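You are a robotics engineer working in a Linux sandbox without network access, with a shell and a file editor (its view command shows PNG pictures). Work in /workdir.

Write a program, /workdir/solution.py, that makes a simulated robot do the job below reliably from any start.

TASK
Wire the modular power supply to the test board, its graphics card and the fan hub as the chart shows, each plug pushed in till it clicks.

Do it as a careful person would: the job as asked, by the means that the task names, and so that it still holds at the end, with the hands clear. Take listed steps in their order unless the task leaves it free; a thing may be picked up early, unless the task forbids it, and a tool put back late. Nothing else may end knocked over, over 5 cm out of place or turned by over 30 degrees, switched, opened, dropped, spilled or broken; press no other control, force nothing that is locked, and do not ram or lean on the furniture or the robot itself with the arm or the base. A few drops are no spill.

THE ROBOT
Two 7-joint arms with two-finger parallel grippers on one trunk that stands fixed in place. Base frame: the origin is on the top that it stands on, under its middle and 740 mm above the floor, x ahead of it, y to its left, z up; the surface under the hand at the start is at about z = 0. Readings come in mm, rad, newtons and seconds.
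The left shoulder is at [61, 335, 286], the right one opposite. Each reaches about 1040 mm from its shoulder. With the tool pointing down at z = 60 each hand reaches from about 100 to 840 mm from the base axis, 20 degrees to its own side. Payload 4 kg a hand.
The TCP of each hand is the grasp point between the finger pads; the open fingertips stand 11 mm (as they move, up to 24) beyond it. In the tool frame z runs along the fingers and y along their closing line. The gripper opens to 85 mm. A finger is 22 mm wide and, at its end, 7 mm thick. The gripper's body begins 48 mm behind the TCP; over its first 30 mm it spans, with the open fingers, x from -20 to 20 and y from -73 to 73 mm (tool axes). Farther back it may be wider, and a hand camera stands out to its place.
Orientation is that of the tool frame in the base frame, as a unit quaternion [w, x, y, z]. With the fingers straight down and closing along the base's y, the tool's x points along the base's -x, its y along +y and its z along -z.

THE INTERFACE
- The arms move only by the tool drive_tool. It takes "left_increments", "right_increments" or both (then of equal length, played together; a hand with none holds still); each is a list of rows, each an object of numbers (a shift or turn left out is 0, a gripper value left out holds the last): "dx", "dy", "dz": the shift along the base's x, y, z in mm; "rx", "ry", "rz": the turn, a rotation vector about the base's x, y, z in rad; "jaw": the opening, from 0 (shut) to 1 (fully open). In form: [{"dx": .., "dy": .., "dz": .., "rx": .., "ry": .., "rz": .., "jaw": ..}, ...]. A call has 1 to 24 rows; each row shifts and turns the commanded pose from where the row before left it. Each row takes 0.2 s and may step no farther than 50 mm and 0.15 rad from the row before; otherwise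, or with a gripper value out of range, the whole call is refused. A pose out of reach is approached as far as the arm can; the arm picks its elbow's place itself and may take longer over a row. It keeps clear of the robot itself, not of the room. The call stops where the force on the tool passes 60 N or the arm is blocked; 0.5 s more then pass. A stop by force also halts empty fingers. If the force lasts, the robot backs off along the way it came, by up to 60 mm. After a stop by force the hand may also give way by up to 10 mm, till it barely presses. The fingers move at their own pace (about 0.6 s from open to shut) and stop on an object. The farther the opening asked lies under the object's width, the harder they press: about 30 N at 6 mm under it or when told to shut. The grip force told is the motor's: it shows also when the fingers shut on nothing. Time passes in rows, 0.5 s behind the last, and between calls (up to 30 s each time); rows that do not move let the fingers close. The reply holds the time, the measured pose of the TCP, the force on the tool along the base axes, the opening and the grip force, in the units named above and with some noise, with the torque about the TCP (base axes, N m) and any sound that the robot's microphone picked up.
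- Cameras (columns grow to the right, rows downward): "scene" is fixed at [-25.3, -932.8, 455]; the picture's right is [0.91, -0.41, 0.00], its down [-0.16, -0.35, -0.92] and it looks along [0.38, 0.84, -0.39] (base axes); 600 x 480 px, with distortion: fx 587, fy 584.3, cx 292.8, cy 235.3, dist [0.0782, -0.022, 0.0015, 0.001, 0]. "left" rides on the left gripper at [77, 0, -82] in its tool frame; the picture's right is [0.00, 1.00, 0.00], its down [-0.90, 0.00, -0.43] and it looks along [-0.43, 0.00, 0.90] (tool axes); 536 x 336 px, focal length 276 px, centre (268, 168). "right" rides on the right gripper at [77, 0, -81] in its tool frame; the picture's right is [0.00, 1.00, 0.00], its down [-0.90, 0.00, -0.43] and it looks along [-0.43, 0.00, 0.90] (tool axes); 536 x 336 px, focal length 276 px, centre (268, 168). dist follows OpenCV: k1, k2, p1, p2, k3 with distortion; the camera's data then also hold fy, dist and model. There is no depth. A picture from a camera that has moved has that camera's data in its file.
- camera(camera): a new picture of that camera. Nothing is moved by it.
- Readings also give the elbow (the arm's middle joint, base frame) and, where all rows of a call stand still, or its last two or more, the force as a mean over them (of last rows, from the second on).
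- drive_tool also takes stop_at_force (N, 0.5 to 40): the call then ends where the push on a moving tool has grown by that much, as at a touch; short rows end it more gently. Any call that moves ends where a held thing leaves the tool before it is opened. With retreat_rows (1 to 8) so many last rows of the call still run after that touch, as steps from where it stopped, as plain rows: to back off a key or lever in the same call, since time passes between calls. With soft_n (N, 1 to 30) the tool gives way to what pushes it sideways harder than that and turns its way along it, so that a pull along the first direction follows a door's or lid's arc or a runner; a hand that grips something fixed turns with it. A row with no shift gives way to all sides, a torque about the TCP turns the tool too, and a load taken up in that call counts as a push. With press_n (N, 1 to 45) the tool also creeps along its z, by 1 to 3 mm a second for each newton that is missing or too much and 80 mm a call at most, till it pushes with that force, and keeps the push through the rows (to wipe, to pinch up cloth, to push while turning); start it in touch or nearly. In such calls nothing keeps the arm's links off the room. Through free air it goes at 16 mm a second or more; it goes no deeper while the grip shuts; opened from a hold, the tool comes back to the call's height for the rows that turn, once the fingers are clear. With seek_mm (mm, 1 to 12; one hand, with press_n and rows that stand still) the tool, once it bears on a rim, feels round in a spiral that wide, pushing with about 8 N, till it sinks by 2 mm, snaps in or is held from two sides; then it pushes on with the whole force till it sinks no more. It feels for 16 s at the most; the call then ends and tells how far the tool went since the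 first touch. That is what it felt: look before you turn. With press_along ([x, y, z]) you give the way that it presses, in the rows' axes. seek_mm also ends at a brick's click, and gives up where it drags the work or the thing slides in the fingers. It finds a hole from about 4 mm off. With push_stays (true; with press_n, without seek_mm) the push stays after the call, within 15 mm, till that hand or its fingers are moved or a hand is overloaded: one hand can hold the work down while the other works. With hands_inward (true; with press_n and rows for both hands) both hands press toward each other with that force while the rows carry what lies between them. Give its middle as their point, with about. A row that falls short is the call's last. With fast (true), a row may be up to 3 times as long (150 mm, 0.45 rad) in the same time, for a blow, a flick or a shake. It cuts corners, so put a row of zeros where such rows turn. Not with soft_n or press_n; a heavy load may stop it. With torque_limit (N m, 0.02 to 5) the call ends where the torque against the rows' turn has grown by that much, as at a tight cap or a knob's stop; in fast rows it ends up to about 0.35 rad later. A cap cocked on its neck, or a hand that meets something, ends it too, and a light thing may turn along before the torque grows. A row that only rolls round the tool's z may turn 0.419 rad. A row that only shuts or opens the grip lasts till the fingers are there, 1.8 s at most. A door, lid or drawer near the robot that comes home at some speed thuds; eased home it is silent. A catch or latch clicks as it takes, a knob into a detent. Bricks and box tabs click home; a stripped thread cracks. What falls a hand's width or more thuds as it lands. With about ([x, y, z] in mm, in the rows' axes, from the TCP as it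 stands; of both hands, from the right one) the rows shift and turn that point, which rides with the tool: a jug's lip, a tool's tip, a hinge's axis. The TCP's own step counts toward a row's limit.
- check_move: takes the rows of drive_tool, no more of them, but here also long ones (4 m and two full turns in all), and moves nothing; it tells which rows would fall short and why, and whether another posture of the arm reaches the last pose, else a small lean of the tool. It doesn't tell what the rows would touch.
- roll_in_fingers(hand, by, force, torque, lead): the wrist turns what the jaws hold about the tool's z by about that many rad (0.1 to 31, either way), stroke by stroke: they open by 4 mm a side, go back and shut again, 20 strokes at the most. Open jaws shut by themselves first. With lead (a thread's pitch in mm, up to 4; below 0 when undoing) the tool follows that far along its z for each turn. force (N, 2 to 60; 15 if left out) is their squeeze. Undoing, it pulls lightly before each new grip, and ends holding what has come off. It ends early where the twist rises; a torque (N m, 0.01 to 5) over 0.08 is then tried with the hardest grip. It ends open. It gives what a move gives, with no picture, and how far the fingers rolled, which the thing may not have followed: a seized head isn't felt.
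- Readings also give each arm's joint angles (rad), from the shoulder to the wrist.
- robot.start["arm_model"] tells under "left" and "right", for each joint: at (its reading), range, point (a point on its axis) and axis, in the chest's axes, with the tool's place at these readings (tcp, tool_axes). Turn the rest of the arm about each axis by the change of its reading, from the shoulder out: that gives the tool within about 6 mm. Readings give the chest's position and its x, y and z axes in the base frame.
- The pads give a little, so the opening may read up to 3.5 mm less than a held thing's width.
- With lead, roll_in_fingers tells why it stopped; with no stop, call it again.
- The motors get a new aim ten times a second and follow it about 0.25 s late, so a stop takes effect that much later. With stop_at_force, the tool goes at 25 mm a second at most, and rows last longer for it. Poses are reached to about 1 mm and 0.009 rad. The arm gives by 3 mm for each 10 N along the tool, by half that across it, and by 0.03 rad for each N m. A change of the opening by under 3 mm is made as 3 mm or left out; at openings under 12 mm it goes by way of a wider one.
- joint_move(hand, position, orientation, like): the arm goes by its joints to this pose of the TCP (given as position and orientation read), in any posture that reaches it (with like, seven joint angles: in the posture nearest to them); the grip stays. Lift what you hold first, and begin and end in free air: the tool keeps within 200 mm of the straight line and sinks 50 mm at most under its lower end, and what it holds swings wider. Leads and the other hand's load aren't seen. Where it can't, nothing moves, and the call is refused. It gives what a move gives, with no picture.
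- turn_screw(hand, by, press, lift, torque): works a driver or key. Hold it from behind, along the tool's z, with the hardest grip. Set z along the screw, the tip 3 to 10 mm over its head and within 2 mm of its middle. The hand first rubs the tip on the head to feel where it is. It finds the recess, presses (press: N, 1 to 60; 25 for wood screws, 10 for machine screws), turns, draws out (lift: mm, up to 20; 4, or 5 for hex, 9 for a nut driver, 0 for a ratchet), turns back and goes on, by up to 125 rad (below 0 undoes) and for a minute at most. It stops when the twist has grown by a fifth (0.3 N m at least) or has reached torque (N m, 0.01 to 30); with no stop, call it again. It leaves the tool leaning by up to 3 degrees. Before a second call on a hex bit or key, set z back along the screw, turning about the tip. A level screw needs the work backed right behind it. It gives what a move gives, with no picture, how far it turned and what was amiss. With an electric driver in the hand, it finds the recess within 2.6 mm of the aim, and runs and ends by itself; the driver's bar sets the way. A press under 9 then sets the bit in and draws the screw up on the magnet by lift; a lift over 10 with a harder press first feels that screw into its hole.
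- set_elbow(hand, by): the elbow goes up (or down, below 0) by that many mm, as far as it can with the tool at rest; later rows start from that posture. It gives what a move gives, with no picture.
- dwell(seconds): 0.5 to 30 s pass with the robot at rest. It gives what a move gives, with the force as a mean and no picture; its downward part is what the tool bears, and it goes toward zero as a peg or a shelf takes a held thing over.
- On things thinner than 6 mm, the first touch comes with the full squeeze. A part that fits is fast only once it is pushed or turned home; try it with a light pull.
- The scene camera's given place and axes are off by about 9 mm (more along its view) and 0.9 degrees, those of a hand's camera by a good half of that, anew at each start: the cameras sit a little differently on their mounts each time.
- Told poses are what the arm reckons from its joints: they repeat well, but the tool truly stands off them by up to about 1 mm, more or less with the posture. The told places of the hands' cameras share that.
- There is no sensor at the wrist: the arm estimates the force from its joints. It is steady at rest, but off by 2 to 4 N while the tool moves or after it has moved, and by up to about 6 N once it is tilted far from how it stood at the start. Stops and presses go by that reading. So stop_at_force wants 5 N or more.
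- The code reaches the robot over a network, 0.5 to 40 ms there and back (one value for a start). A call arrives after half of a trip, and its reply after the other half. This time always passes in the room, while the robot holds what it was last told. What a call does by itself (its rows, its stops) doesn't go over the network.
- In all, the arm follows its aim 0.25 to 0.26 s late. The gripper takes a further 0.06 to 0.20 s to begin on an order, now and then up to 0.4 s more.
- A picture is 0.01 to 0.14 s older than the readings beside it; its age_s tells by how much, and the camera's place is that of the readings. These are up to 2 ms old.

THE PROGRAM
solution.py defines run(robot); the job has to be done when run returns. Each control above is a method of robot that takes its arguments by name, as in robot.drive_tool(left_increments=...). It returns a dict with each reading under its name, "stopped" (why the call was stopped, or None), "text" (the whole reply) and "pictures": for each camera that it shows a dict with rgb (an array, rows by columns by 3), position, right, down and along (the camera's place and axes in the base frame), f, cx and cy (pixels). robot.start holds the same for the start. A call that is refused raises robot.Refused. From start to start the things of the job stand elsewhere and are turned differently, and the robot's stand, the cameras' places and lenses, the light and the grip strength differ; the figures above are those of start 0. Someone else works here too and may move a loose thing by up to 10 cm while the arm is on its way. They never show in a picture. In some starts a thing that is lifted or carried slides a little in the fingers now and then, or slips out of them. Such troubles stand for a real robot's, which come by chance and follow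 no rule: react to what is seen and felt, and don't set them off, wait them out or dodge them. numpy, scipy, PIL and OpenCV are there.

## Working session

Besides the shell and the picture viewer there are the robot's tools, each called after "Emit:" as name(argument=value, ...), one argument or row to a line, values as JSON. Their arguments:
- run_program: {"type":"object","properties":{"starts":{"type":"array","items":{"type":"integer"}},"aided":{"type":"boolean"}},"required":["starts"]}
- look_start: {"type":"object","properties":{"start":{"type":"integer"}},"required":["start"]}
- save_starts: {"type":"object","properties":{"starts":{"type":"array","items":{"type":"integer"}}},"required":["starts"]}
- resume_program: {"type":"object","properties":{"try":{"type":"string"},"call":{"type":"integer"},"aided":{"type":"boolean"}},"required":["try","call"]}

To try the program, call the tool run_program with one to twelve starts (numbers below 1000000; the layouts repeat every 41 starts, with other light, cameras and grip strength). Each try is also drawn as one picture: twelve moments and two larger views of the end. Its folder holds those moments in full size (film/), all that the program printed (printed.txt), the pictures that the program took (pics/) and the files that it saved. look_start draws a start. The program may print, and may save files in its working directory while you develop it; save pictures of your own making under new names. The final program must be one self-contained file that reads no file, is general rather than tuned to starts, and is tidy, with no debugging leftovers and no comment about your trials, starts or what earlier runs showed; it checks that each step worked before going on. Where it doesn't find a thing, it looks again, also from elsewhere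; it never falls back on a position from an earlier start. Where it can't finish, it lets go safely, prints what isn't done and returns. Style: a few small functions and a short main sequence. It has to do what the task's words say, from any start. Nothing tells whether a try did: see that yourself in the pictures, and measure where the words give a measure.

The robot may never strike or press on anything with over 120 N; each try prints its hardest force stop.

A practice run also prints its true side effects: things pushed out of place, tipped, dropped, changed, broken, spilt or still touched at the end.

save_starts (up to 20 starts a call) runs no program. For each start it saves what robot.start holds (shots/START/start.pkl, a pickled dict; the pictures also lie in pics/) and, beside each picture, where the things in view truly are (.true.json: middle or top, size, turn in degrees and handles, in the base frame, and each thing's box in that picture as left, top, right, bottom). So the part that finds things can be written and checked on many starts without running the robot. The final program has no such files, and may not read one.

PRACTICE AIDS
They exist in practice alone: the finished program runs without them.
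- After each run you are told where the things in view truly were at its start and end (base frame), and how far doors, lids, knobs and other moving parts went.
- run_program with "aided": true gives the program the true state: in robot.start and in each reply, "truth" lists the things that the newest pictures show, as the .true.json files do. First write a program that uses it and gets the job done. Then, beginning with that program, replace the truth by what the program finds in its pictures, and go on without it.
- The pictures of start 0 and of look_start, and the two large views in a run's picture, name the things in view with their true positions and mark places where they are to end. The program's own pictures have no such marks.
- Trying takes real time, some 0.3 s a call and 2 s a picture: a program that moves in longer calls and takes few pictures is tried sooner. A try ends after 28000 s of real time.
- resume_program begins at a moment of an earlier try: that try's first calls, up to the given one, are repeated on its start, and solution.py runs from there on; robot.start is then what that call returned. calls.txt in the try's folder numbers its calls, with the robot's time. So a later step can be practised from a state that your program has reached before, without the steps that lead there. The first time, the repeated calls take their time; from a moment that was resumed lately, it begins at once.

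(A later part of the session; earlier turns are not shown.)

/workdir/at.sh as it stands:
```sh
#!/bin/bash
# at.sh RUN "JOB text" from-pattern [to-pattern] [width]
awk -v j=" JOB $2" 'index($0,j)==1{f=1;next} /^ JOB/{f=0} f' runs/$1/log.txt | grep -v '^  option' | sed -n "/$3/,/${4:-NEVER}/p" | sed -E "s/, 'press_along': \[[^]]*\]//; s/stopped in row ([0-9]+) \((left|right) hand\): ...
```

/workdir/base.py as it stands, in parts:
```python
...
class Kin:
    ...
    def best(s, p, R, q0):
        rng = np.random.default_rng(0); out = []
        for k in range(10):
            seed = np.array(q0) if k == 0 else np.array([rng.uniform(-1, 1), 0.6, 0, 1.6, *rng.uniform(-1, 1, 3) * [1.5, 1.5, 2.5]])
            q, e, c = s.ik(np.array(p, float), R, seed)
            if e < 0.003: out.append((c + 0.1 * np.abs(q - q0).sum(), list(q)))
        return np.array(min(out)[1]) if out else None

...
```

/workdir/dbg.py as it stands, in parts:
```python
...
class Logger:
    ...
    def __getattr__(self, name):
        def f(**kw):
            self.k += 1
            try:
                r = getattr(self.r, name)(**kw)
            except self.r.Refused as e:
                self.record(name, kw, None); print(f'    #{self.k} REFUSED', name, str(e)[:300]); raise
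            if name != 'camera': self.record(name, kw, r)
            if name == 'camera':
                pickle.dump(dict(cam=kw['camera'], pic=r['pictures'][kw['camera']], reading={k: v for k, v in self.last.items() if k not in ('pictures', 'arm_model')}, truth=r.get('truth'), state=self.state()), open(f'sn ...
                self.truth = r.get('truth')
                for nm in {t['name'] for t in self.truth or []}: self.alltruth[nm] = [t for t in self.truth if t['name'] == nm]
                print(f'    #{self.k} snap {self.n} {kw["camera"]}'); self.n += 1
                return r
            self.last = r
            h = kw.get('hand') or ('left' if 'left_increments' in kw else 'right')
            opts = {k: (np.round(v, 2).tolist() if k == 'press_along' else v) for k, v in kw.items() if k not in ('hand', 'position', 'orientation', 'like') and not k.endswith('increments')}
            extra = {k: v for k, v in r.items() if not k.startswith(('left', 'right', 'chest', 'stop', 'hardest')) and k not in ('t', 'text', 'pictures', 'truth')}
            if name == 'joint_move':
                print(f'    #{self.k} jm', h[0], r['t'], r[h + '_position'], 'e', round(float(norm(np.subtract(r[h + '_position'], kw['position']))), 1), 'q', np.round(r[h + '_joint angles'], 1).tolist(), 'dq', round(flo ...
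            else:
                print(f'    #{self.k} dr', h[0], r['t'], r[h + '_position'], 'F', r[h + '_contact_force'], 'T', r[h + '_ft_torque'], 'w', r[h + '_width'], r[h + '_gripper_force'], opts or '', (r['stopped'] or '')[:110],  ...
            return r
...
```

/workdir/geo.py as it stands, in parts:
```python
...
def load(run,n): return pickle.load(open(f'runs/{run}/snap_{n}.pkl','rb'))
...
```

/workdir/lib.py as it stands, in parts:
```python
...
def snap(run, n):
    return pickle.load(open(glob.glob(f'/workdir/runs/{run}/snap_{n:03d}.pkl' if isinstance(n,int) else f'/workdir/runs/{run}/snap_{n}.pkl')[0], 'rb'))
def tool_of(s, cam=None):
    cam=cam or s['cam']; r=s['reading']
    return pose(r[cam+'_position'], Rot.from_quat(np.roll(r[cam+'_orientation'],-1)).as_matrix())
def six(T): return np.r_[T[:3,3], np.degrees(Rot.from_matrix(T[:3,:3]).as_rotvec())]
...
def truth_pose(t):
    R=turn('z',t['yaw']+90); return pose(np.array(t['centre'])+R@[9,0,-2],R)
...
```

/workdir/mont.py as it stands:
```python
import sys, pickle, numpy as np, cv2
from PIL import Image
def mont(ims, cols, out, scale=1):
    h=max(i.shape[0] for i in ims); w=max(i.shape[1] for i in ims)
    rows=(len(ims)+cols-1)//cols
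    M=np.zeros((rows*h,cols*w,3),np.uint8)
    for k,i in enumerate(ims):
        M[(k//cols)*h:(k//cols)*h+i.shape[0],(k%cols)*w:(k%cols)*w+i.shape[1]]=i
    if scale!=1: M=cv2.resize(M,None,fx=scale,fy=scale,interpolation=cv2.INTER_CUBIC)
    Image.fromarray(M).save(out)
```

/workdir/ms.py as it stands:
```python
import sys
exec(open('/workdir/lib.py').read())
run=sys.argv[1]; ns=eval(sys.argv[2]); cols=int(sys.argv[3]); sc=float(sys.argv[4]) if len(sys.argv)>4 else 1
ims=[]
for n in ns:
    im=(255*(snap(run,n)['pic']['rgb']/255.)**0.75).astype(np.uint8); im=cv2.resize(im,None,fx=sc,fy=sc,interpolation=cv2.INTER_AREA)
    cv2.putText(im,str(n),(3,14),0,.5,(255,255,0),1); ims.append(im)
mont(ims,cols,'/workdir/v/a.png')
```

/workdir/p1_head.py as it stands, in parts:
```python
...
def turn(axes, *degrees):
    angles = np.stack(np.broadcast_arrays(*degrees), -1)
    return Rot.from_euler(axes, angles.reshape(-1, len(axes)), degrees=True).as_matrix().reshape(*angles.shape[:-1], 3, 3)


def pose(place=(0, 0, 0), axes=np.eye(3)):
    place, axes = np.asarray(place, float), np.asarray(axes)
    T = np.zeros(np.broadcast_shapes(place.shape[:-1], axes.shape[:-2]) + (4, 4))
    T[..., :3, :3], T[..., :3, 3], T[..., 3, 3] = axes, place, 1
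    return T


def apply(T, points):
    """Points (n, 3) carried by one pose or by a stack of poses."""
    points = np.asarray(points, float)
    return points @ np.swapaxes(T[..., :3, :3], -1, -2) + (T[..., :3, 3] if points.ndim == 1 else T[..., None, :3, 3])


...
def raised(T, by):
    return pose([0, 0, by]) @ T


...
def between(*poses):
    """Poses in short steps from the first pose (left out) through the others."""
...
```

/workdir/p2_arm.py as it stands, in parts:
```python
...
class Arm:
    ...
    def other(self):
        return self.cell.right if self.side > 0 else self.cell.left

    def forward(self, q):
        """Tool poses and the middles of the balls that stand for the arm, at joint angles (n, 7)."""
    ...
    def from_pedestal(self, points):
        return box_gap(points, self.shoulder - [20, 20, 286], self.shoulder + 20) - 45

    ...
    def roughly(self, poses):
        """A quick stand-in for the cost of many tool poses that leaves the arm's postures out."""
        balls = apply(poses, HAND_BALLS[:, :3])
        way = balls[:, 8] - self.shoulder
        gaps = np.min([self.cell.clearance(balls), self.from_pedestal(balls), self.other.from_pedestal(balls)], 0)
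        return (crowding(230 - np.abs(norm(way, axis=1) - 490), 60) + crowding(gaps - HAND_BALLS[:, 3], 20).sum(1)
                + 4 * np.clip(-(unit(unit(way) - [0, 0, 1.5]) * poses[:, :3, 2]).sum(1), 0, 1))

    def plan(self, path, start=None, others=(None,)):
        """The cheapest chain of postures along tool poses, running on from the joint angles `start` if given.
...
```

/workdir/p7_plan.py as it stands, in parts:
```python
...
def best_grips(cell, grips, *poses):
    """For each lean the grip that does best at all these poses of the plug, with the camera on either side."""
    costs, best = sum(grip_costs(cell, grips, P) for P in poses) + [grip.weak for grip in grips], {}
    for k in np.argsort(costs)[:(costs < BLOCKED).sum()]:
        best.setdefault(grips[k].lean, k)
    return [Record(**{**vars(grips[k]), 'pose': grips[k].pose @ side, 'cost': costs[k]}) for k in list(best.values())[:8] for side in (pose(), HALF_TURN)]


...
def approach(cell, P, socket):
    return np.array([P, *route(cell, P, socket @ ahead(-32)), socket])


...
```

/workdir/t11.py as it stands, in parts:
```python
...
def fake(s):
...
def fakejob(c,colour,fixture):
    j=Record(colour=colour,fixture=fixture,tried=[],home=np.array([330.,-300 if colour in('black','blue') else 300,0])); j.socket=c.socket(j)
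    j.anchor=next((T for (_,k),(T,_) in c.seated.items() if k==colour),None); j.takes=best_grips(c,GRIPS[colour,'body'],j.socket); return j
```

```bash
cd /workdir && cat lay.py t21.py t22.py; python3 -c "
import pickle
L=pickle.load(open('layout.pkl','rb')); print(type(L), len(L)); k=list(L)[0] if isinstance(L,dict) else 0; print(k, str(L[k])[:2500])"; ls shots | tr '\n' ' '; grep -h REFUSED runs/019*/log.txt | cut -c1-260 | sort | uniq -c | sort -rn | head -20
```

```text
from geo import *
from mont import mont
import json
def top(pic,z,x0=0,x1=800,y0=-700,y1=750,s=2):
    X,Y=np.meshgrid(np.arange(x0,x1,s),np.arange(y0,y1,s),indexing='ij')
    P=np.stack([X,Y,0*X+z],-1).reshape(-1,3)
    q=P-pic['position'];zz=q@pic['along'];xn=(q@pic['right'])/zz;yn=(q@pic['down'])/zz
    if 'dist' in pic:
        k1,k2,p1,p2,k3=pic['dist'];r2=xn*xn+yn*yn;f=1+k1*r2+k2*r2*r2
        bad=r2>1.2
        xn,yn=xn*f+2*p1*xn*yn+p2*(r2+2*xn*xn),yn*f+p1*(r2+2*yn*yn)+2*p2*xn*yn
        xn[bad]=9
    u=pic['cx']+pic['f']*xn;v=pic['cy']+pic.get('fy',pic['f'])*yn;u[zz<0]=-99
    return cv2.remap(pic['rgb'],u.reshape(X.shape).astype(np.float32),v.reshape(X.shape).astype(np.float32),cv2.INTER_LINEAR)
if __name__=='__main__':
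    D=[pickle.load(open(f'shots/{s}/start.pkl','rb')) for s in range(40)]
    g=lambda im: cv2.GaussianBlur(cv2.cvtColor(im,cv2.COLOR_RGB2GRAY),(0,0),1)
    T=g(top(D[10]['pictures']['right'],86))
    tp=T[(440)//2:(590)//2,(-225+700)//2:(-65+700)//2]
    out={}
    for s,d in enumerate(D):
        best=(0,)
        for c in ['right','scene']:
            m=cv2.matchTemplate(g(top(d['pictures'][c],86)),tp,cv2.TM_CCOEFF_NORMED)
            m[:100]=0;m[280:]=0;m[:,:160]=0;m[:,320:]=0
            _,v,_,l=cv2.minMaxLoc(m)
            best=max(best,(v,l[1]*2-440,l[0]*2-700+225,c))
        ch=[t for c in ['scene','left','right'] for t in json.load(open(f'shots/{s}/pics/000_{c}.true.json'))['things'] if 'chart' in t['name']][0]
        out[s]=best[1:3]
        print(s,round(best[0],2),best[1:],'chart rel',ch['centre'][0]-best[1],ch['centre'][1]-best[2],ch['yaw'], 'left elbow',d['left_elbow'])
    pickle.dump(out,open('layout.pkl','wb'))
    ims=[]
    for s in [10,21,25,26,36,12,9,5,31]:
        im=top(D[s]['pictures']['scene'],0)[::-1,::-1].copy()
        for x in range(0,800,100):
            for y in range(-700,750,100): cv2.circle(im,(int((748-y)/2),int((798-x)/2)),2 if y else 4,(255,255,0),-1)
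        cv2.putText(im,str(s)+str(out[s]),(10,30),0,1,(255,255,0),2);ims.append(im)
    mont(ims,3,'v/a.png',0.9)
from t11 import *
import io,contextlib
for run in sys.argv[1:]:
    L=open(f'runs/{run}/log.txt').read().split('\n'); N=[k for k in pickle.load(open(f'runs/{run}/notes.pkl','rb')) if k[1]=='plug']; job=None; done=set()
    for l in L:
        if l.startswith('    #') and ' snap ' in l: last=int(l.split()[2])
        if l.startswith(' JOB'): job=l.split()
        if l.startswith(' pick') or 'no hand can' in l:
            if job[-1]!='0': continue
            s=snap(run,last); c=fake(s); j=fakejob(c,job[1],' '.join(job[2:4])); Ps=[k[3] for k in N if k[0]==last]
            vs=[rview(snap(run,n)) for n in (last-1,last)]; t=time.time(); buf=io.StringIO()
            try:
                with contextlib.redirect_stdout(buf): o=plan_pick(c,j,Ps,vs)
                print(run,job[1:3],'->',o.use,o.arm.name,o.grip.lean,o.grip.pose[:3,0].round(1),'x',round(o.grip.pose[0,3]),'cost',round(o.cost),round(o.effort),round(o.total),'roll',round(np.degrees(np.arctan2(o.plug[2,1],o.plug[2,2]))),f'{time.time()-t:.0f}s',flush=True)
            except Trouble as e: print(run,job,e)
from t11 import *
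import io,contextlib
def case(run,colour,fixture):
    L=open(f'runs/{run}/log.txt').read().split('\n'); N=[k for k in pickle.load(open(f'runs/{run}/notes.pkl','rb')) if k[1]=='plug']
    for l in L:
        if l.startswith('    #') and ' snap ' in l: last=int(l.split()[2])
        if l.startswith(' JOB'): job=l.split()
        if (l.startswith(' pick') or 'no hand can' in l) and job[1]==colour and ' '.join(job[2:4])==fixture:
            s=snap(run,last); c=fake(s); j=fakejob(c,colour,fixture); Ps=[k[3] for k in N if k[0]==last]
            return c,j,Ps,[rview(snap(run,n)) for n in (last-1,last)],last
if __name__=='__main__':
    c,j,Ps,vs,last=case(*sys.argv[1:4])
    B=c.things['power supply'][0]
    print('snap',last,'bench',six(B))
    for P in Ps:
        print('plug in bench',six(inv(B)@P), P[:3,:3].round(2).tolist())
        lead=trace(c,j.colour,vs,P); print(apply(inv(B),lead).round())
        for use,H,grips in holds(c,j,P,vs):
            print(use,len(grips),[(g.lean,round(g.cost,1)) for g in grips[::2]])
        for o in pick_options(c,j,P,vs): print('   ',o.use,o.arm.name,o.grip.lean,round(o.cost,1),round(o.effort,1))
    try: plan_pick(c,j,Ps,vs)
    except Trouble as e: print(e)
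<class 'dict'> 40
0 (-42, -57)
0 1 10 11 12 13 14 15 16 17 18 19 2 20 21 22 23 24 25 26 27 28 29 3 30 31 32 33 34 35 36 37 38 39 4 5 6 7 8 9       1     #78 REFUSED joint_move it found no way there; nothing moved
      1     #588 REFUSED joint_move it found no way there; nothing moved
      1     #586 REFUSED joint_move it found no way there; nothing moved
      1     #584 REFUSED joint_move it found no way there; nothing moved
      1     #582 REFUSED joint_move it found no way there; nothing moved
      1     #564 REFUSED joint_move it found no way there; nothing moved
      1     #562 REFUSED joint_move it found no way there; nothing moved
      1     #560 REFUSED joint_move it found no way there; nothing moved
      1     #557 REFUSED joint_move it found no way there; nothing moved
      1     #549 REFUSED joint_move it found no way there; nothing moved
      1     #545 REFUSED joint_move it found no way there; nothing moved
      1     #473 REFUSED joint_move it found no way there; nothing moved
      1     #460 REFUSED joint_move it found no way there; nothing moved
      1     #420 REFUSED joint_move it found no way there; nothing moved
      1     #406 REFUSED joint_move it found no way there; nothing moved
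      1     #393 REFUSED joint_move it found no way there; nothing moved
      1     #256 REFUSED joint_move it found no way there; nothing moved
      1     #254 REFUSED joint_move it found no way there; nothing moved
      1     #1797 REFUSED joint_move it found no way there; nothing moved
      1     #1790 REFUSED joint_move it found no way there; nothing moved
```

```bash
cd /workdir && cat > t28.py <<'E'
from lib import *
import json
L=pickle.load(open('layout.pkl','rb'))
for s in range(40):
    th={}
    for c in ('scene','left','right'):
        for t in json.load(open(f'shots/{s}/pics/000_{c}.true.json'))['things']:
            if 'plug' in t['name']: th[t['name'].split()[0],tuple(t['centre'])]=t
    print(s,(512+round(L[s][0]/50)*50,-143+round(L[s][1]/50)*50),' '.join(f"{k[0][:3]}{list(map(int,k[1]))}y{int(t['yaw']+90)%360}t{t.get('tilt')}".replace(' ','') for k,t in sorted(th.items()) if k[0] in('black','blue')))
E
python3 t28.py; cat > t29.py <<'E'
from t11 import *
def calls(run):
    f=open(f'runs/{run}/calls.pkl','rb')
    while True:
        try: yield pickle.load(f)
        except EOFError: return
if __name__=='__main__':
  for run in sys.argv[1:]:
    for k,name,kw,a,b in calls(run):
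        if name!='joint_move': continue
        h=kw['hand']; o='left' if h=='right' else 'right'; q0=np.array(a[h+'_joint angles']); q=np.array(kw['like'])
        bad = b is None or np.abs(np.array(b[h+'_joint angles'])-q).max()>0.3 or norm(np.subtract(b[h+'_position'],kw['position']))>20
        if bad: print(run[4:],k,h[0],'from',np.round(a[h+'_position']).astype(int),q0.round(1),'to',np.round(kw['position']).astype(int),q.round(1),'REF' if b is None else (np.round(b[h+'_joint angles'],1),(b['stopped'] or '')[20:50]))
E
python3 t29.py 019_start3 019_start9 019_start10 019_start17 | sed -E 's/ +/ /g' | cut -c1-200
```

```text
0 (462, -193) bla[463,-350,7]y37t90 bla[513,-420,8]y38t85 blu[432,-442,7]y10t90 blu[442,-495,7]y10t90
1 (512, -143) bla[490,-357,7]y354t90 bla[499,-271,7]y354t90 blu[289,-472,7]y33t90 blu[318,-518,7]y33t90
2 (512, -143) bla[354,-228,7]y21t90 bla[384,-309,7]y21t90 blu[522,-480,7]y325t90 blu[553,-436,7]y325t90
3 (462, -93) bla[426,-252,7]y20t90 bla[456,-333,7]y20t90 blu[265,-353,7]y22t90 blu[285,-403,7]y22t90
4 (512, -143) bla[305,-338,7]y331t90 bla[346,-262,7]y331t90 blu[539,-282,7]y1t90 blu[540,-336,7]y1t90
5 (462, -193) bla[282,-292,7]y334t90 bla[319,-207,9]y335t82 blu[483,-440,7]y334t90 blu[507,-392,7]y334t90
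6 (512, -93) bla[378,-312,7]y336t90 bla[412,-233,7]y336t90 blu[422,-396,7]y341t90 blu[440,-345,7]y341t90
7 (462, -143) bla[316,-330,7]y346t90 bla[336,-246,7]y346t90 blu[347,-500,7]y328t90 blu[376,-454,7]y328t90
8 (512, -143) bla[375,-360,7]y353t90 bla[386,-274,7]y353t90 blu[474,-290,7]y38t90 blu[507,-333,7]y38t90
9 (412, -193) bla[259,-333,7]y27t90 bla[298,-410,7]y27t90 blu[421,-487,7]y2t90 blu[423,-541,7]y2t90
10 (512, -143) bla[379,-256,7]y24t90 bla[414,-334,7]y24t90 blu[352,-501,7]y348t90 blu[363,-448,7]y348t90
11 (512, -143) bla[340,-253,7]y17t90 bla[364,-335,7]y17t90 blu[484,-409,7]y357t90 blu[487,-355,7]y357t90
12 (462, -193) bla[302,-273,7]y1t90 bla[304,-359,7]y1t90 blu[431,-490,7]y333t90 blu[455,-441,7]y333t90
13 (512, -143) bla[442,-357,7]y352t90 bla[454,-271,7]y352t90 blu[523,-358,7]y341t90 blu[541,-307,7]y341t90
14 (512, -143) bla[341,-261,7]y38t90 bla[394,-330,7]y38t90 blu[546,-377,7]y355t90 blu[550,-323,7]y355t90
15 (512, -143) bla[295,-324,7]y333t90 bla[333,-247,7]y333t90 blu[332,-450,7]y3t90 blu[335,-504,7]y3t90
16 (512, -143) bla[365,-182,7]y13t88 bla[384,-266,7]y13t90 blu[359,-500,7]y340t90 blu[377,-449,7]y340t90
17 (512, -143) bla[374,-223,7]y25t90 bla[411,-301,7]y25t90 blu[399,-519,7]y338t90 blu[419,-469,7]y338t90
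18 (512, -143) bla[368,-283,7]y358t90 bla[372,-198,7]y357t90 blu[474,-339,7]y21t90 blu[494,-389,7]y21t90
19 (512, -193) bla[359,-216,7]y15t90 bla[381,-299,7]y15t90 blu[400,-491,7]y7t90 blu[406,-545,7]y7t90
20 (512, -143) bla[355,-200,7]y4t89 bla[363,-280,7]y7t90 blu[438,-463,7]y39t90 blu[472,-505,7]y39t90
21 (312, -293) bla[198,-301,7]y331t90 bla[240,-225,7]y331t90 blu[293,-390,7]y15t90 blu[306,-442,7]y15t90
22 (512, -143) bla[353,-168,7]y30t90 bla[398,-232,7]y32t90 blu[459,-393,7]y35t90 blu[490,-437,7]y35t90
23 (512, -143) bla[347,-312,7]y1t90 bla[347,-226,7]y0t90 blu[486,-287,7]y28t90 blu[512,-334,7]y28t90
24 (512, -143) bla[381,-168,7]y5t90 bla[389,-253,7]y5t90 blu[537,-347,7]y329t90 blu[565,-301,7]y329t90
25 (362, -243) bla[252,-324,7]y29t90 bla[293,-400,7]y29t90 blu[395,-540,7]y323t90 blu[428,-497,7]y323t90
26 (512, -43) bla[499,-206,7]y10t90 bla[513,-290,7]y10t90 blu[405,-370,7]y348t90 blu[417,-317,7]y348t90
27 (512, -143) bla[350,-204,7]y30t90 bla[394,-279,7]y30t90 blu[475,-297,7]y4t90 blu[479,-351,7]y4t90
28 (512, -143) bla[403,-337,7]y0t90 bla[403,-251,7]y0t90 blu[439,-474,7]y344t90 blu[454,-422,7]y344t90
29 (512, -143) bla[352,-162,7]y19t90 bla[381,-243,7]y19t90 blu[323,-522,7]y346t90 blu[336,-470,7]y346t90
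30 (512, -143) bla[518,-384,7]y359t90 bla[520,-298,7]y359t90 blu[404,-489,7]y348t90 blu[414,-436,7]y348t90
31 (462, -93) bla[319,-258,7]y343t90 bla[347,-176,7]y342t88 blu[443,-280,7]y324t90 blu[474,-236,7]y324t90
32 (512, -143) bla[346,-261,7]y16t90 bla[370,-344,7]y16t90 blu[548,-396,7]y11t90 blu[558,-449,7]y11t90
33 (512, -193) bla[344,-304,7]y358t90 bla[348,-218,7]y358t89 blu[405,-552,7]y332t90 blu[430,-504,7]y332t90
34 (512, -93) bla[341,-169,7]y4t90 bla[346,-255,7]y4t90 blu[525,-263,7]y21t90 blu[544,-314,7]y21t90
35 (512, -143) bla[335,-370,7]y0t90 bla[336,-284,7]y0t90 blu[443,-408,7]y20t90 blu[462,-459,7]y20t90
36 (462, -93) bla[255,-293,7]y348t90 bla[274,-209,7]y347t90 blu[471,-270,7]y36t90 blu[503,-313,7]y36t90
37 (412, -143) bla[260,-247,7]y345t90 bla[283,-164,7]y345t90 blu[346,-353,7]y345t90 blu[359,-301,7]y345t90
38 (462, -193) bla[293,-398,7]y335t90 bla[329,-320,7]y335t90 blu[495,-406,7]y355t90 blu[500,-352,7]y355t90
39 (512, -143) bla[397,-273,7]y28t90 bla[437,-349,7]y28t90 blu[496,-419,7]y19t90 blu[513,-470,7]y19t90
start3 199 r from [365 -49 44] [ 1. 0.8 0.4 1.7 -0.3 0.9 -0.3] to [365 -49 117] [ 0.9 0.6 0.2 1.7 -0.1 1.1 -0.5] (array([ 0.9, 0.7, 0.3, 1.7, -0.2, 1. , -0.4]), ': the held thing left the tool')
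start3 582 r from [ 282 -405 148] [ 1.9 -0.4 1.9 2.3 0.6 0.9 -0. ] to [ 299 -314 148] [ 0.8 0.3 0.9 2.2 -0.3 0.9 0.5] REF
start3 584 r from [ 300 -314 149] [ 2.3 -0.4 2. 2.3 0.5 0.9 -0.4] to [ 317 -224 148] [ 0.9 0.4 0.8 2.1 -0.3 0.9 0.1] REF
start3 586 r from [ 317 -224 148] [ 2.6 -0.5 2.1 2.2 0.4 0.9 -0.7] to [ 335 -133 149] [ 1. 0.5 0.6 2. -0.4 1. -0.2] REF
start3 588 r from [ 335 -133 149] [ 3. -0.6 2.2 2. 0.4 1. -1. ] to [ 335 -133 54] [ 0.9 0.6 0.5 2.1 -0.5 0.7 -0. ] REF
start3 1115 r from [429 175 106] [ 0.8 1.5 -1.3 0. -2.3 -2. 2.2] to [419 158 206] [ 0.7 1.3 -1.3 0. -2.3 -2.2 2.2] REF
start3 1279 l from [396 224 214] [ 2. -0.5 1.8 2.1 -0. 0.7 2.2] to [409 195 296] [ 1.7 0. 1.5 2. -0.3 0.9 1.9] (array([ 1.4, -0.1, 1.2, 2. , -0.2, 0.9, 1.8]), '')
start3 2014 l from [317 180 267] [ 1.3 0.3 1.1 1.8 -0.3 1.4 2.2] to [321 250 293] [ 1.8 -0. 1.7 1.9 -0.2 1.3 2.5] (array([ 1.8, -0.4, 1.3, 2. , 0.2, 1.3, 2. ]), '')
start9 78 l from [ 257 -334 49] [-1.7 -1.3 -2.2 0.7 2. -1.5 1.9] to [ 257 -334 124] [-1.8 -1.2 -2.4 0.6 2.3 -1.5 1.7] REF
start9 254 r from [ 332 -277 150] [ 2.3 -0.4 1.9 2.3 0.5 0.8 -0.6] to [ 284 -159 150] [ 1.4 0.3 1. 2.3 -0.3 0.7 -0.3] REF
start9 256 r from [ 284 -159 150] [ 2.8 -0.3 2. 2.3 0.5 0.8 -1.1] to [ 284 -159 50] [ 1.1 0.5 0.6 2.4 -0.7 0.4 0.1] REF
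start9 392 l from [297 460 626] [-1.8 -0.8 -0.3 1.5 2.6 -1.4 0.6] to [378 276 920] [-1.8 -1. -0.3 1. 2.6 -1. -0. ] (array([-1.3, -0.5, -1.4, 1. , 1.3, 1.4, 2.2]), '')
start9 393 l from [378 276 921] [-1.3 -0.5 -1.4 1. 1.3 1.4 2.2] to [ 466 -163 961] [-1.9 -1.2 -0.3 0.6 2.6 -0.6 -0.7] REF
start9 431 r from [ 575 -548 376] [ 0.7 0.4 1.6 1.9 2. -0.8 0.9] to [ 375 -682 299] [ 0.8 0. 1.7 2.3 1.5 -0. 1.5] (array([ 1.1, 0.1, 2.1, 2.3, 1.6, -0.2, 1.4]), '')
start9 439 l from [502 400 524] [-1.9 -0.6 -0.7 1.7 2.1 -1.4 1. ] to [478 314 833] [-2. -0.9 -0.2 1.6 1.3 -1.4 1. ] (array([-1.5, -0.8, -0.4, 1.6, 1.6, -0.8, 1.1]), '')
start9 440 l from [478 313 833] [-1.5 -0.8 -0.4 1.6 1.6 -0.8 1.1] to [325 -42 950] [-2.1 -1.2 0.3 1.6 0.5 -1.3 1. ] (array([-2.8, -0.8, 0.8, 1.6, -0.1, -1.5, 0.1]), '')
start9 441 l from [326 -42 949] [-2.8 -0.8 0.8 1.6 -0.1 -1.5 0.1] to [ 105 -257 802] [-2.2 -1.1 0.9 1.7 -0. -1.5 1. ] (array([-2.6, -0.5, 1.4, 1.7, -0.4, -1.3, 0.1]), '')
start9 1939 l from [ 328 -236 100] [ 0.9 1.5 1. 0. -1.6 2.1 -1.1] to [431 -48 571] [ 0.7 0.7 1.5 0.5 -2. 2.3 -1. ] (array([ 0.7, 1.2, 0.9, 0.2, -1.6, 2.1, -1. ]), ' the force on the tool passed ')
start10 229 l from [397 -66 208] [1.1 1.1 0.3 0.6 0.1 2. 0.7] to [417 39 350] [1.1 0.7 0.4 0.9 0.2 2. 1.2] (array([1.1, 0.9, 0.4, 0.9, 0.2, 1.9, 1. ]), ' the arm was blocked (hand on ')
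start10 232 l from [422 -28 243] [1.1 1. 0.4 0.8 0.2 1.9 1. ] to [424 79 364] [1.1 0.6 0.4 1. 0.2 1.9 1.5] (array([1.1, 0.9, 0.4, 1. , 0.2, 1.8, 1.2]), ' the arm was blocked (hand on ')
start10 235 l from [427 -15 234] [1.1 0.9 0.4 0.9 0.2 1.8 1.2] to [424 89 354] [1.1 0.6 0.4 1.1 0.2 1.8 1.6] (array([1.1, 0.8, 0.4, 1.1, 0.1, 1.6, 1.5]), ' the arm was blocked (hand on ')
start10 236 l from [419 7 220] [1.1 0.8 0.4 1.1 0.1 1.6 1.5] to [378 214 399] [1. 0.2 0.5 1.4 0.2 1.7 2.2] (array([ 1.1, 0.6, 0.4, 1.3, -0.1, 1.4, 1.6]), ' the arm was blocked (hand on ')
start10 1208 l from [223 244 463] [ 1. -0.4 0.4 1.7 -0. 1.7 2.3] to [158 377 302] [ 0.7 -0.4 0.9 2.1 0.1 1.6 2.8] REF
start17 169 l from [ 370 -178 118] [ 1.3 0.7 -0. 1.9 -1.7 -0.5 1.3] to [ 379 -126 118] [ 1.6 0.8 0.8 1.7 -0.5 0.6 0.3] REF
start17 171 l from [ 379 -126 118] [ 0.8 0.7 -0.5 1.7 -2.2 -0.8 2.3] to [388 -73 119] [ 1.3 0.8 0.6 1.4 -0.2 1.1 0.5] REF
start17 173 l from [388 -74 120] [ 0.7 0.9 -0.7 1.4 -2.4 -1.3 2.9] to [396 -21 121] [1.1 0.9 0.3 1.2 0.1 1.5 0.7] REF
start17 175 l from [396 -19 120] [ 0.5 1.3 -1.4 1.2 -1.9 -2. 3.1] to [396 -21 85] [1.1 1. 0.3 1.2 0.1 1.4 0.7] REF
start17 252 l from [395 -35 141] [ 0.5 1.3 -1.5 1.1 -1.9 -2.1 3.1] to [ 535 -240 97] [ 0.7 1.2 -1.1 1.1 -1.5 -1.3 2.6] (array([ 0.6, 1.2, -1.2, 1.1, -1.8, -1.7, 2.8]), ' the arm was blocked (hand on '
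start17 406 r from [-242 -113 1022] [ 2.3 -0.1 0.5 0.5 2.1 -1.3 0.6] to [-415 -11 609] [ 2.7 0.4 0.8 0.8 2.2 -1.6 0.5] REF
start17 420 r from [-150 -9 919] [ 2.3 -0.1 0.6 0.5 2.5 -1.4 0.4] to [ 14 79 739] [ 2. -0. 0.7 0.7 2.7 -1.7 0.5] REF
start17 453 r from [130 -53 165] [ 1.7 0.2 0.7 2.3 2.7 -0.8 -0.2] to [132 -62 217] [ 2.4 0.1 1.4 2.2 2.8 -1. -0.2] (array([ 2.1, -0. , 1.1, 2.2, 2.9, -0.9, -0.4]), '')
start17 460 r from [ -2 255 436] [ 1.8 0.3 0.4 1.2 2.6 -1.2 -0.3] to [-240 90 933] [ 2.4 0.1 0.4 0.4 2.9 -1.2 0.1] REF
start17 472 r from [-193 264 709] [ 2.7 0.7 1.8 0.5 2.4 -1.4 0.8] to [179 105 853] [ 2.4 0. 1.6 0.6 2.5 -1.4 0.9] (array([ 2.5, 0.1, 2. , 0.6, 2.1, -1.6, 1. ]), '')
start17 473 r from [178 106 853] [ 2.5 0.1 2. 0.6 2.1 -1.6 1. ] to [ 413 -198 842] [ 2.1 -0.6 1.4 0.7 2.5 -1.5 1. ] REF
start17 533 r from [ 68 82 576] [ 0.8 -0. -0.2 1.3 -0.7 1.6 2.2] to [-297 -216 739] [ 0.7 -0.7 -0.3 0.9 -1.2 1.9 2.2] (array([ 1.4, -0.4, -1. , 0.8, -0.1, 1.6, 1.7]), '')
start17 545 r from [-346 148 644] [ 2.3 0.4 -0.4 0.7 0.6 1.4 2.6] to [-127 253 567] [ 1.6 0.4 -0.8 0.7 0.7 1.5 2.8] REF
start17 549 r from [ 78 130 771] [ 1.6 -0.1 -0.4 1.1 1. 1.3 2.5] to [ -7 214 537] [ 1.4 0.3 -0.8 1.1 0.8 1.5 2.6] REF
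start17 557 r from [-153 255 404] [ 1.3 0.9 -1.6 0.9 1. 1.6 2.5] to [-427 17 769] [ 1.9 0.5 -1.9 0.7 1.3 1.4 2.7] REF
start17 560 r from [-267 346 566] [ 1.5 0.9 -1.7 0.5 0.9 1.3 2.5] to [-412 56 638] [ 1.6 0.4 -1.5 1. 0.9 1.2 2.7] REF
start17 562 r from [-315 249 590] [ 1.4 0.8 -1.7 0.8 1. 1.2 2.5] to [-426 38 743] [ 1.4 0.6 -1.9 0.9 0.5 1. 2.3] REF
start17 564 r from [-324 233 602] [ 1.4 0.8 -1.8 0.8 1. 1.2 2.5] to [-419 13 817] [ 1.7 0.6 -2.2 0.6 1.2 1.3 2.8] REF
start17 835 r from [ 410 -214 218] [-1.7 -0.4 -1.8 2. -0.4 0.9 1.5] to [ 367 -355 259] [-1.9 -0. -1.5 2.1 -0.3 1. 1.6] (array([-2.2, -0.1, -1.7, 2. , -0.4, 1.1, 1.8]), '')
start17 1637 l from [418 520 88] [ 2.6 -0.7 2.6 2.4 1.8 1. 2.8] to [508 500 342] [1.8 0.1 2.1 2.3 2.1 0.3 2.7] (array([1.9, 0.1, 2.2, 2.3, 2.4, 0.2, 2.4]), '')
start17 1741 l from [-60 324 360] [ 1.6 -0.2 -0.6 2. -0.3 1.9 2.1] to [-32 320 299] [ 1.9 0.2 -0.9 2.1 -0.1 1.7 1.9] REF
start17 1755 l from [-24 357 196] [ 2.7 0.9 -1. 2.1 0.2 1.5 2.2] to [-10 356 155] [ 2.7 1. -0.9 2.2 0.2 1.4 2.2] REF
start17 1758 l from [-25 368 198] [ 2.7 1. -1.1 2.1 0.2 1.6 2.2] to [ -3 371 158] [ 2.8 1. -1.1 2.2 0.3 1.4 2.3] REF
start17 1785 l from [-75 301 205] [-2.8 1. 1.4 2.1 2.8 -1.8 1.6] to [-54 326 211] [-2.8 0.9 1.3 2.2 2.8 -1.7 1.1] REF
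start17 1790 l from [-36 295 117] [-2.7 0.8 1. 2.3 2.8 -1.2 0.5] to [ -1 291 176] [-2.6 0.8 1.2 2.3 2.9 -1.3 0.4] REF
start17 1797 l from [111 208 151] [-1.5 -0.9 -2.2 2. 2.8 -1.5 0.3] to [ 80 250 102] [-1.6 -0.9 -2.4 2.2 2.7 -1.3 0.5] REF
```

```bash
cd /workdir && cat > t30.py <<'E'
from t29 import *
c=fake(snap('019_start3',20))
rows=[]
for run in ('019_start3','019_start9','019_start10','019_start17'):
    for k,name,kw,a,b in calls(run):
        if name!='joint_move': continue
        h=kw['hand']; arm=getattr(c,h); q0=np.array(a[h+'_joint angles']); q=np.array(kw['like'])
        T,B=arm.forward(np.linspace(q0,q,11)); p=T[:,:3,3]; line=np.linspace(p[0],p[-1],11)
        dev=norm(p-line,axis=1).max(); sink=min(p[0,2],p[-1,2])-p[:,2].min()
        oB=arm.other.forward(np.array(a[arm.other.name+'_joint angles']))[1][0]
        gap=(norm(B[:,:,None]-oB,axis=-1)-RADII[:,None]-RADII).min()
        ped=(arm.from_pedestal(B[:,5:])-RADII[5:]).min()
        x,y,z=np.moveaxis(B,-1,0); mast=(norm(B-np.stack([40 - 0.35 * (np.clip(z, 100, 700) - 100), 0 * y, np.minimum(z, 700)], -1),axis=-1)-45-RADII).min()
        dt=None if b is None else b['t']-a['t']
        rows.append((run[9:],k,h[0],b is None,dev,sink,gap,ped,mast,np.abs(q-q0).max(),p[:,2].min(),a[h+'_width'],dt))
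for r in rows:
    if r[3]: print(*r[:3],*np.round(r[4:12],1))
ok=np.array([r[4:11] for r in rows if not r[3]]); print(len(ok)); print(np.percentile(ok,[0,1,10,50,90,99,100],axis=0).round(1))
print('held, accepted, big:'); 
for r in rows:
    if not r[3] and r[11]<24 and r[9]>0.9 and r[10]<200: print(*r[:3],*np.round(r[4:12],1))
E
python3 t30.py
```

```text
3 582 r 48.3 0.0 524.5 117.4 238.1 1.0 143.7 22.8
3 584 r 67.9 0.0 496.3 145.4 230.8 1.3 144.1 22.8
3 586 r 107.7 0.0 432.2 179.5 220.2 1.7 143.4 22.8
3 588 r 171.1 0.0 401.6 224.5 201.8 2.1 53.5 22.8
3 1115 r 2.3 0.0 67.4 497.0 204.2 0.2 94.4 32.3
9 78 l 1.9 0.0 13.6 472.9 61.6 0.2 58.7 52.4
9 254 r 51.4 0.0 230.8 144.8 204.7 1.0 145.5 52.4
9 256 r 89.8 0.0 163.6 144.5 190.9 1.7 49.7 52.4
9 393 l 251.9 0.0 114.6 435.8 69.8 2.9 927.1 66.3
10 1208 l 31.0 0.0 53.4 40.3 272.0 0.6 302.1 25.7
17 169 l 98.4 8.7 181.4 292.4 66.5 1.3 108.5 52.3
17 171 l 231.8 15.6 150.4 325.9 136.3 2.0 97.6 52.3
17 173 l 365.2 41.3 148.1 376.6 163.0 2.8 73.2 52.3
17 175 l 425.0 80.6 156.4 387.7 159.6 3.5 4.4 52.3
17 406 r 53.0 0.0 437.9 462.5 10.4 0.4 609.5 85.0
17 420 r 22.0 0.0 317.6 449.3 98.6 0.3 738.7 85.0
17 460 r 76.4 0.0 88.4 414.5 31.5 0.7 439.1 85.0
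17 473 r 40.1 0.0 319.5 465.5 242.5 0.7 841.7 85.0
17 545 r 15.6 0.0 149.8 468.5 7.4 0.6 566.8 85.0
17 549 r 18.3 0.0 159.5 416.5 17.5 0.4 536.9 85.0
17 557 r 56.5 0.0 101.6 450.8 -8.0 0.5 394.6 85.0
17 560 r 38.2 0.0 119.3 433.4 4.8 0.5 556.5 85.0
17 562 r 14.2 0.0 215.5 447.6 9.4 0.5 581.3 85.0
17 564 r 22.2 0.0 232.5 456.9 24.4 0.4 593.1 85.0
17 1741 l 1.8 0.0 509.8 13.5 71.3 0.4 299.0 25.4
17 1755 l 0.8 0.0 511.6 18.8 99.4 0.1 155.2 25.4
17 1758 l 1.0 0.0 522.1 18.4 114.8 0.1 157.8 25.4
17 1785 l 0.4 0.0 514.9 37.3 150.2 0.5 210.8 25.4
17 1790 l 2.5 0.0 558.4 2.1 175.2 0.2 124.9 25.4
17 1797 l 4.0 0.0 277.5 14.7 51.3 0.2 102.5 25.4
4332
[[   0.     0.    -5.8   -1.7   -2.     0.1   29. ]
 [   0.3    0.    48.    33.4   26.1    0.1   51.8]
 [   1.6    0.   131.1  113.8  108.5    0.3   80.7]
 [   6.1    0.   418.3  187.2  250.4    0.5  212.1]
 [  24.9    0.1  622.5  306.9  315.8    0.7  375.5]
 [  52.4    7.6  683.9  445.8  346.6    0.8  594.8]
 [ 113.3   48.2  723.3  502.1  366.2    1.1 1112.9]]
held, accepted, big:
9 1025 l 8.8 0.0 340.1 210.0 94.5 1.0 144.6 18.7
17 1203 l 10.3 0.0 447.7 196.6 208.6 1.0 157.8 18.7
17 1204 l 8.4 0.0 383.7 225.0 185.2 0.9 122.2 18.7
```

```bash
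cd /workdir && cat > t31.py <<'E'
from t11 import *
import json,io,contextlib,lib
L=pickle.load(open('layout.pkl','rb'))
S=snap('019_start3',20)
def world(s):
    c=fake(S); B=pose([512+round(L[s][0]/50)*50,-143+round(L[s][1]/50)*50,0])
    c.things={n:(B@f.place,f.parts) for n,f in FIXTURES.items()}; c.things['chart']=(B@pose([0,305,0])@CHART_LEAN,CHART); c.keep_out=[(B,WALLS)]; c.seated={}
    for a in c.arms:
        a.rest=min([a.plan([pose([250,y*a.side,400],turn('ZY',0,180))]) for y in (430,400)],key=lambda w:w[0])[1][0]
        T=a.forward(a.rest)[0][0]; c.last[a.name+'_joint angles']=a.rest; c.last[a.name+'_position']=T[:3,3]; c.last[a.name+'_orientation']=np.roll(Rot.from_matrix(T[:3,:3]).as_quat(),1)
    th={}
    for k in ('scene','left','right'):
        for t in json.load(open(f'shots/{s}/pics/000_{k}.true.json'))['things']:
            if 'plug' in t['name']: th[t['name'].split()[0],tuple(t['centre'])]=t
    return c,th
if __name__=='__main__':
  for s in eval(sys.argv[1]):
    c,th=world(s); out=f'{s} {c.things["power supply"][0][:2,3]}'
    for colour,fx in (('black','test board'),('blue','fan hub')):
        j=fakejob(c,colour,fx); best={}
        for k,t in th.items():
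            if k[0]!=colour: continue
            P=truth_pose(t); P[2,3]=5.3
            for g in best_grips(c,GRIPS[colour,'body'],P,j.socket):
                for a in c.arms:
                    tool=P@g.pose
                    if a.roughly(tool[None])[0]<BLOCKED:
                        e,ch=a.plan([raised(tool,60),tool]+between(*approach(c,P,j.socket)@g.pose),None,[a.other.rest])
                        eye=apply(g.pose,[77.,0,-82]); v=np.degrees(np.arctan2(-eye[0],eye[2]))
                        key=a.name[0]; r=(round(e+g.cost),g.lean,round(v))
                        best[key]=min(best.get(key,(999,)),r)
        out+=f' | {colour} {best}'
    print(out,flush=True)
E
(python3 t31.py "range(0,20)" > v/o1.txt &  python3 t31.py "range(20,40)" > v/o2.txt; wait); cat v/o1.txt v/o2.txt | tr -d "'"
```

```text
0 [ 462. -193.] | black {r: (132, 60, 23)} | blue {r: (21, 40, 75)}
1 [ 512. -143.] | black {l: (29, 60, 23), r: (260, 30, 68)} | blue {r: (18, 40, 75)}
2 [ 512. -143.] | black {l: (701, 30, 68)} | blue {l: (15, 50, 84), r: (15, 40, 75)}
3 [462. -93.] | black {l: (156, 50, 13)} | blue {}
4 [ 512. -143.] | black {l: (25, 60, 23), r: (246, 70, 31)} | blue {l: (17, 50, 84), r: (19, 40, 75)}
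5 [ 462. -193.] | black {l: (32, 60, 23), r: (250, 60, 23)} | blue {l: (16, 40, 75), r: (20, 40, 75)}
6 [512. -93.] | black {l: (24, 60, 23), r: (240, 70, 31)} | blue {l: (14, 40, 75)}
7 [ 462. -143.] | black {l: (31, 60, 23)} | blue {l: (19, 40, 75)}
8 [ 512. -143.] | black {l: (337, 40, 4)} | blue {r: (16, 40, 75)}
9 [ 412. -193.] | black {r: (686, 70, 31)} | blue {r: (22, 40, 75)}
10 [ 512. -143.] | black {l: (222, 40, 4)} | blue {}
11 [ 512. -143.] | black {l: (830, 30, 68)} | blue {l: (16, 50, 84), r: (191, 30, 65)}
12 [ 462. -193.] | black {} | blue {l: (19, 50, 84)}
13 [ 512. -143.] | black {l: (32, 60, 24)} | blue {l: (14, 40, 75), r: (18, 40, 75)}
14 [ 512. -143.] | black {l: (999,), r: (575, 70, 31)} | blue {l: (14, 40, 75), r: (18, 40, 75)}
15 [ 512. -143.] | black {l: (25, 60, 23), r: (251, 70, 31)} | blue {}
16 [ 512. -143.] | black {l: (222, 40, 4)} | blue {l: (25, 40, 75)}
17 [ 512. -143.] | black {l: (222, 40, 4)} | blue {l: (24, 50, 84)}
18 [ 512. -143.] | black {l: (31, 60, 23)} | blue {r: (19, 40, 75)}
19 [ 512. -193.] | black {l: (548, 40, 4)} | blue {r: (19, 40, 75)}
20 [ 512. -143.] | black {l: (397, 40, 4)} | blue {r: (15, 40, 75)}
21 [ 312. -293.] | black {} | blue {}
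22 [ 512. -143.] | black {l: (158, 50, 13)} | blue {r: (15, 40, 75)}
23 [ 512. -143.] | black {l: (591, 40, 4)} | blue {r: (18, 40, 75)}
24 [ 512. -143.] | black {l: (32, 60, 23)} | blue {l: (14, 40, 75), r: (16, 40, 75)}
25 [ 362. -243.] | black {r: (999,)} | blue {l: (22, 50, 84)}
26 [512. -43.] | black {l: (27, 60, 23), r: (257, 30, 68)} | blue {l: (15, 40, 75)}
27 [ 512. -143.] | black {l: (702, 30, 68)} | blue {l: (15, 40, 75), r: (192, 30, 65)}
28 [ 512. -143.] | black {l: (219, 40, 4)} | blue {l: (18, 50, 84)}
29 [ 512. -143.] | black {l: (222, 40, 4)} | blue {}
30 [ 512. -143.] | black {l: (27, 60, 23), r: (257, 30, 68)} | blue {}
31 [462. -93.] | black {l: (29, 60, 23), r: (243, 60, 23)} | blue {l: (14, 40, 75), r: (20, 40, 75)}
32 [ 512. -143.] | black {l: (703, 30, 68)} | blue {r: (15, 40, 75)}
33 [ 512. -193.] | black {l: (38, 60, 23)} | blue {}
34 [512. -93.] | black {l: (31, 60, 23)} | blue {r: (17, 40, 75)}
35 [ 512. -143.] | black {} | blue {r: (18, 40, 75)}
36 [462. -93.] | black {l: (29, 60, 23), r: (354, 70, 31)} | blue {r: (17, 40, 75)}
37 [ 412. -143.] | black {l: (33, 60, 23)} | blue {l: (190, 30, 65)}
38 [ 462. -193.] | black {l: (38, 60, 23)} | blue {l: (19, 40, 75), r: (188, 30, 65)}
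39 [ 512. -143.] | black {l: (438, 40, 4)} | blue {r: (15, 40, 75)}
```

```bash
cd /workdir && ./at.sh 019_start3 "blue fan hub 0" "  plug" "missed" 200 | grep -v " jm "; ./at.sh 019_start3 "blue fan hub 1" "  plug" "missed" 200 | grep -v " jm "; ./at.sh 019_start17 "black test board 1" "  plug" "missed" 200 | grep -v " jm "; ./at.sh 019_start10 "red test board 1" "  plug" "no longer" 200 | grep -v " jm "
```

```text
plug blue [ 274.8 -307.7 14.2] [-83 -5 -63] 0.11 0.27 0.8 | truth-est [ 0.2 0.2 -0.5] yaw 266.0 tilt 97 z [-2.0,29.0]
pick socket right body 40 -14 [ 274.8 -307.7 14.2 -54.3 41.6 -76.3] 61
#835 dr r 1321.9 [311.0,-327.9,85.6] F [1.9,0.8,-0.3] w 36.9 0.0 
#840 dr r 1330.8 [293.1,-268.2,53.7] F [1.3,-2.2,-0.3] w 36.9 0.1 
#841 snap 124 right
refit blue [ 274.8 -308.2 14.4] [-83 -7 -61] [ 0.5 -0.2 -0.1 1.3 -1. -1.6] [0.32 0.36] | truth-est [-0.3 0.1 -0.3] yaw 266.0 tilt 97 z [-2.0,29.0]
#842 dr r 1332.2 [290.1,-280.8,43.2] F [0.9,-2.1,-0.3] w 36.9 0.0 
#843 dr r 1333.7 [285.2,-291.5,35.3] F [1.4,-1.8,-0.2] w 36.9 0.0 {saf: 8} 
#844 dr r 1334.6 [283.6,-292.3,37.1] F [-1.0,-2.9,4.0] w 16.3 36.6 
#845 dr r 1336.1 [283.4,-292.2,37.4] F [0.9,-2.1,-0.7] w 36.5 0.0 
blu-f: the jaws missed the plug
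plug blue [ 275.7 -307.5 12.9] [-83 -3 -59] 0.12 0.27 0.83 | truth-est [ 0.4 -0.6 0.1] yaw 268.0 tilt 96 z [-1.0,29.0]
pick socket right body 50 -21 [ 275.7 -307.5 12.9 -49.9 40.4 -76.9] 64
#878 dr r 1408.1 [325.4,-271.0,71.2] F [1.8,-1.9,-0.4] w 36.5 0.0 
#885 dr r 1420.8 [280.6,-261.3,48.8] F [1.5,-2.1,-0.5] w 36.5 0.1 
#886 snap 131 right
refit blue [ 275.4 -308.2 13.9] [-83 -5 -57] [ 0.7 -1. 0.2 1.5 -1.1 -1.3] [0.35 0.27] | truth-est [-0.2 0.2 0. ] yaw 268.0 tilt 96 z [-1.0,29.0]
#887 dr r 1422.1 [279.2,-273.1,40.5] F [1.0,-2.1,-0.4] w 36.5 0.0 
#888 dr r 1423.8 [277.8,-285.8,31.9] F [0.7,-2.8,-0.6] w 36.5 0.0 {saf: 8} 
#889 dr r 1424.9 [277.1,-285.8,32.6] F [-0.9,-3.3,2.1] w 15.2 37.0 
#890 dr r 1425.9 [278.4,-285.7,32.0] F [1.3,-2.5,-0.1] w 36.5 0.1 
blu-f: the jaws missed the plug
plug black [ 315.1 -220.8 27.4] [-20 8 75] 0.1 0.32 0.63 | truth-est [ 0.6 -0.8 -0.8] yaw -46.0 tilt 82 z [-1.0,57.0]
pick socket left body 70 -22 [ 315.1 -220.8 27.4 75.7 -7. -22.5] 79
#297 dr l 478.3 [249.5,399.9,399.5] F [1.3,0.5,-1.2] w 67.1 0.0 
#307 dr l 500.4 [267.2,-214.3,51.3] F [0.0,0.8,0.1] w 67.1 0.0 
#308 snap 46 left
refit black [ 315.8 -220.4 27.3] [-21 8 74] [ 0.5 0.1 -0.6 -0.8 -0.2 0.1] [0.3 0.35] | truth-est [ 0.1 -0.9 -0.2] yaw -46.0 tilt 82 z [-1.0,57.0]
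#309 dr l 501.5 [281.3,-215.5,46.6] F [-0.3,0.7,-1.2] w 67.1 0.0 
#310 dr l 503.2 [294.2,-218.3,39.0] F [-0.7,-0.5,-0.2] w 67.1 0.0 {saf: 8} 
#311 dr l 504.9 [294.2,-218.0,39.0] F [-1.5,0.7,-1.5] w 13.7 32.9 
#312 dr l 506.0 [294.4,-217.9,39.1] F [-1.0,0.0,-0.6] w 66.3 0.0 
bla-t: the jaws missed the plug
plug red [307.5 244.5 6.7] [ 71 18 -12] 0.15 0.2 0.64 | truth-est [ 0.5 -0.3 1.1] yaw 75.0 tilt 71 z [-2.0,26.0]
plug red [291.8 223.4 32. ] [ 66 43 -44] 0.07 0.26 0.04 | truth-est [36.1 -3.2 -7.5] yaw 75.0 tilt 71 z [-2.0,26.0]
plug red [223.3 190.5 9.7] [-148 15 -147] 0.17 0.26 0.58 | truth-est [-83.1 9.5 18.2] yaw 75.0 tilt 71 z [-2.0,26.0]
pick socket left body 120 -24 [223.3 190.5 9.7 -36.3 148.1 -38.5] 56
#1246 dr l 1987.2 [342.0,250.6,71.1] F [0.4,0.5,2.7] w 28.9 0.1 
#1251 dr l 1997.3 [253.0,219.2,52.9] F [2.0,-1.8,3.6] w 28.9 0.0 
#1252 snap 189 left
refit red [223.6 191.2 9.6] [-150 14 -146] [-0.6 0.5 0. 0.9 1.9 1.6] [ 0.08 -0.55] | truth-est [-82.8 11.9 14.9] yaw 75.0 tilt 71 z [-2.0,26.0]
red-t: the plug is no longer there
```

```bash
cd /workdir && ./at.sh 019_start9 "white test board 0" "fixture" "no loose" 200 | grep -v " jm " | tr '\n' ';'; python3 ms.py 019_start9 "[142,143,144,145,146,147]" 3 0.8
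```

```text
fixture test board [261.2 23.2 0. 0. 0. 0.1] [-0.8 0.8 0. 0. 0. 0.2] [0.34 0.42];#911 snap 142 left;#914 snap 143 left;#917 snap 144 left;#920 snap 145 left;#927 snap 146 right;#930 snap 147 right;#935 snap 148 left;#938 snap 149 left;#943 snap 150 right;#946 snap 151 right;whi-t: no loose white plug was found;
```

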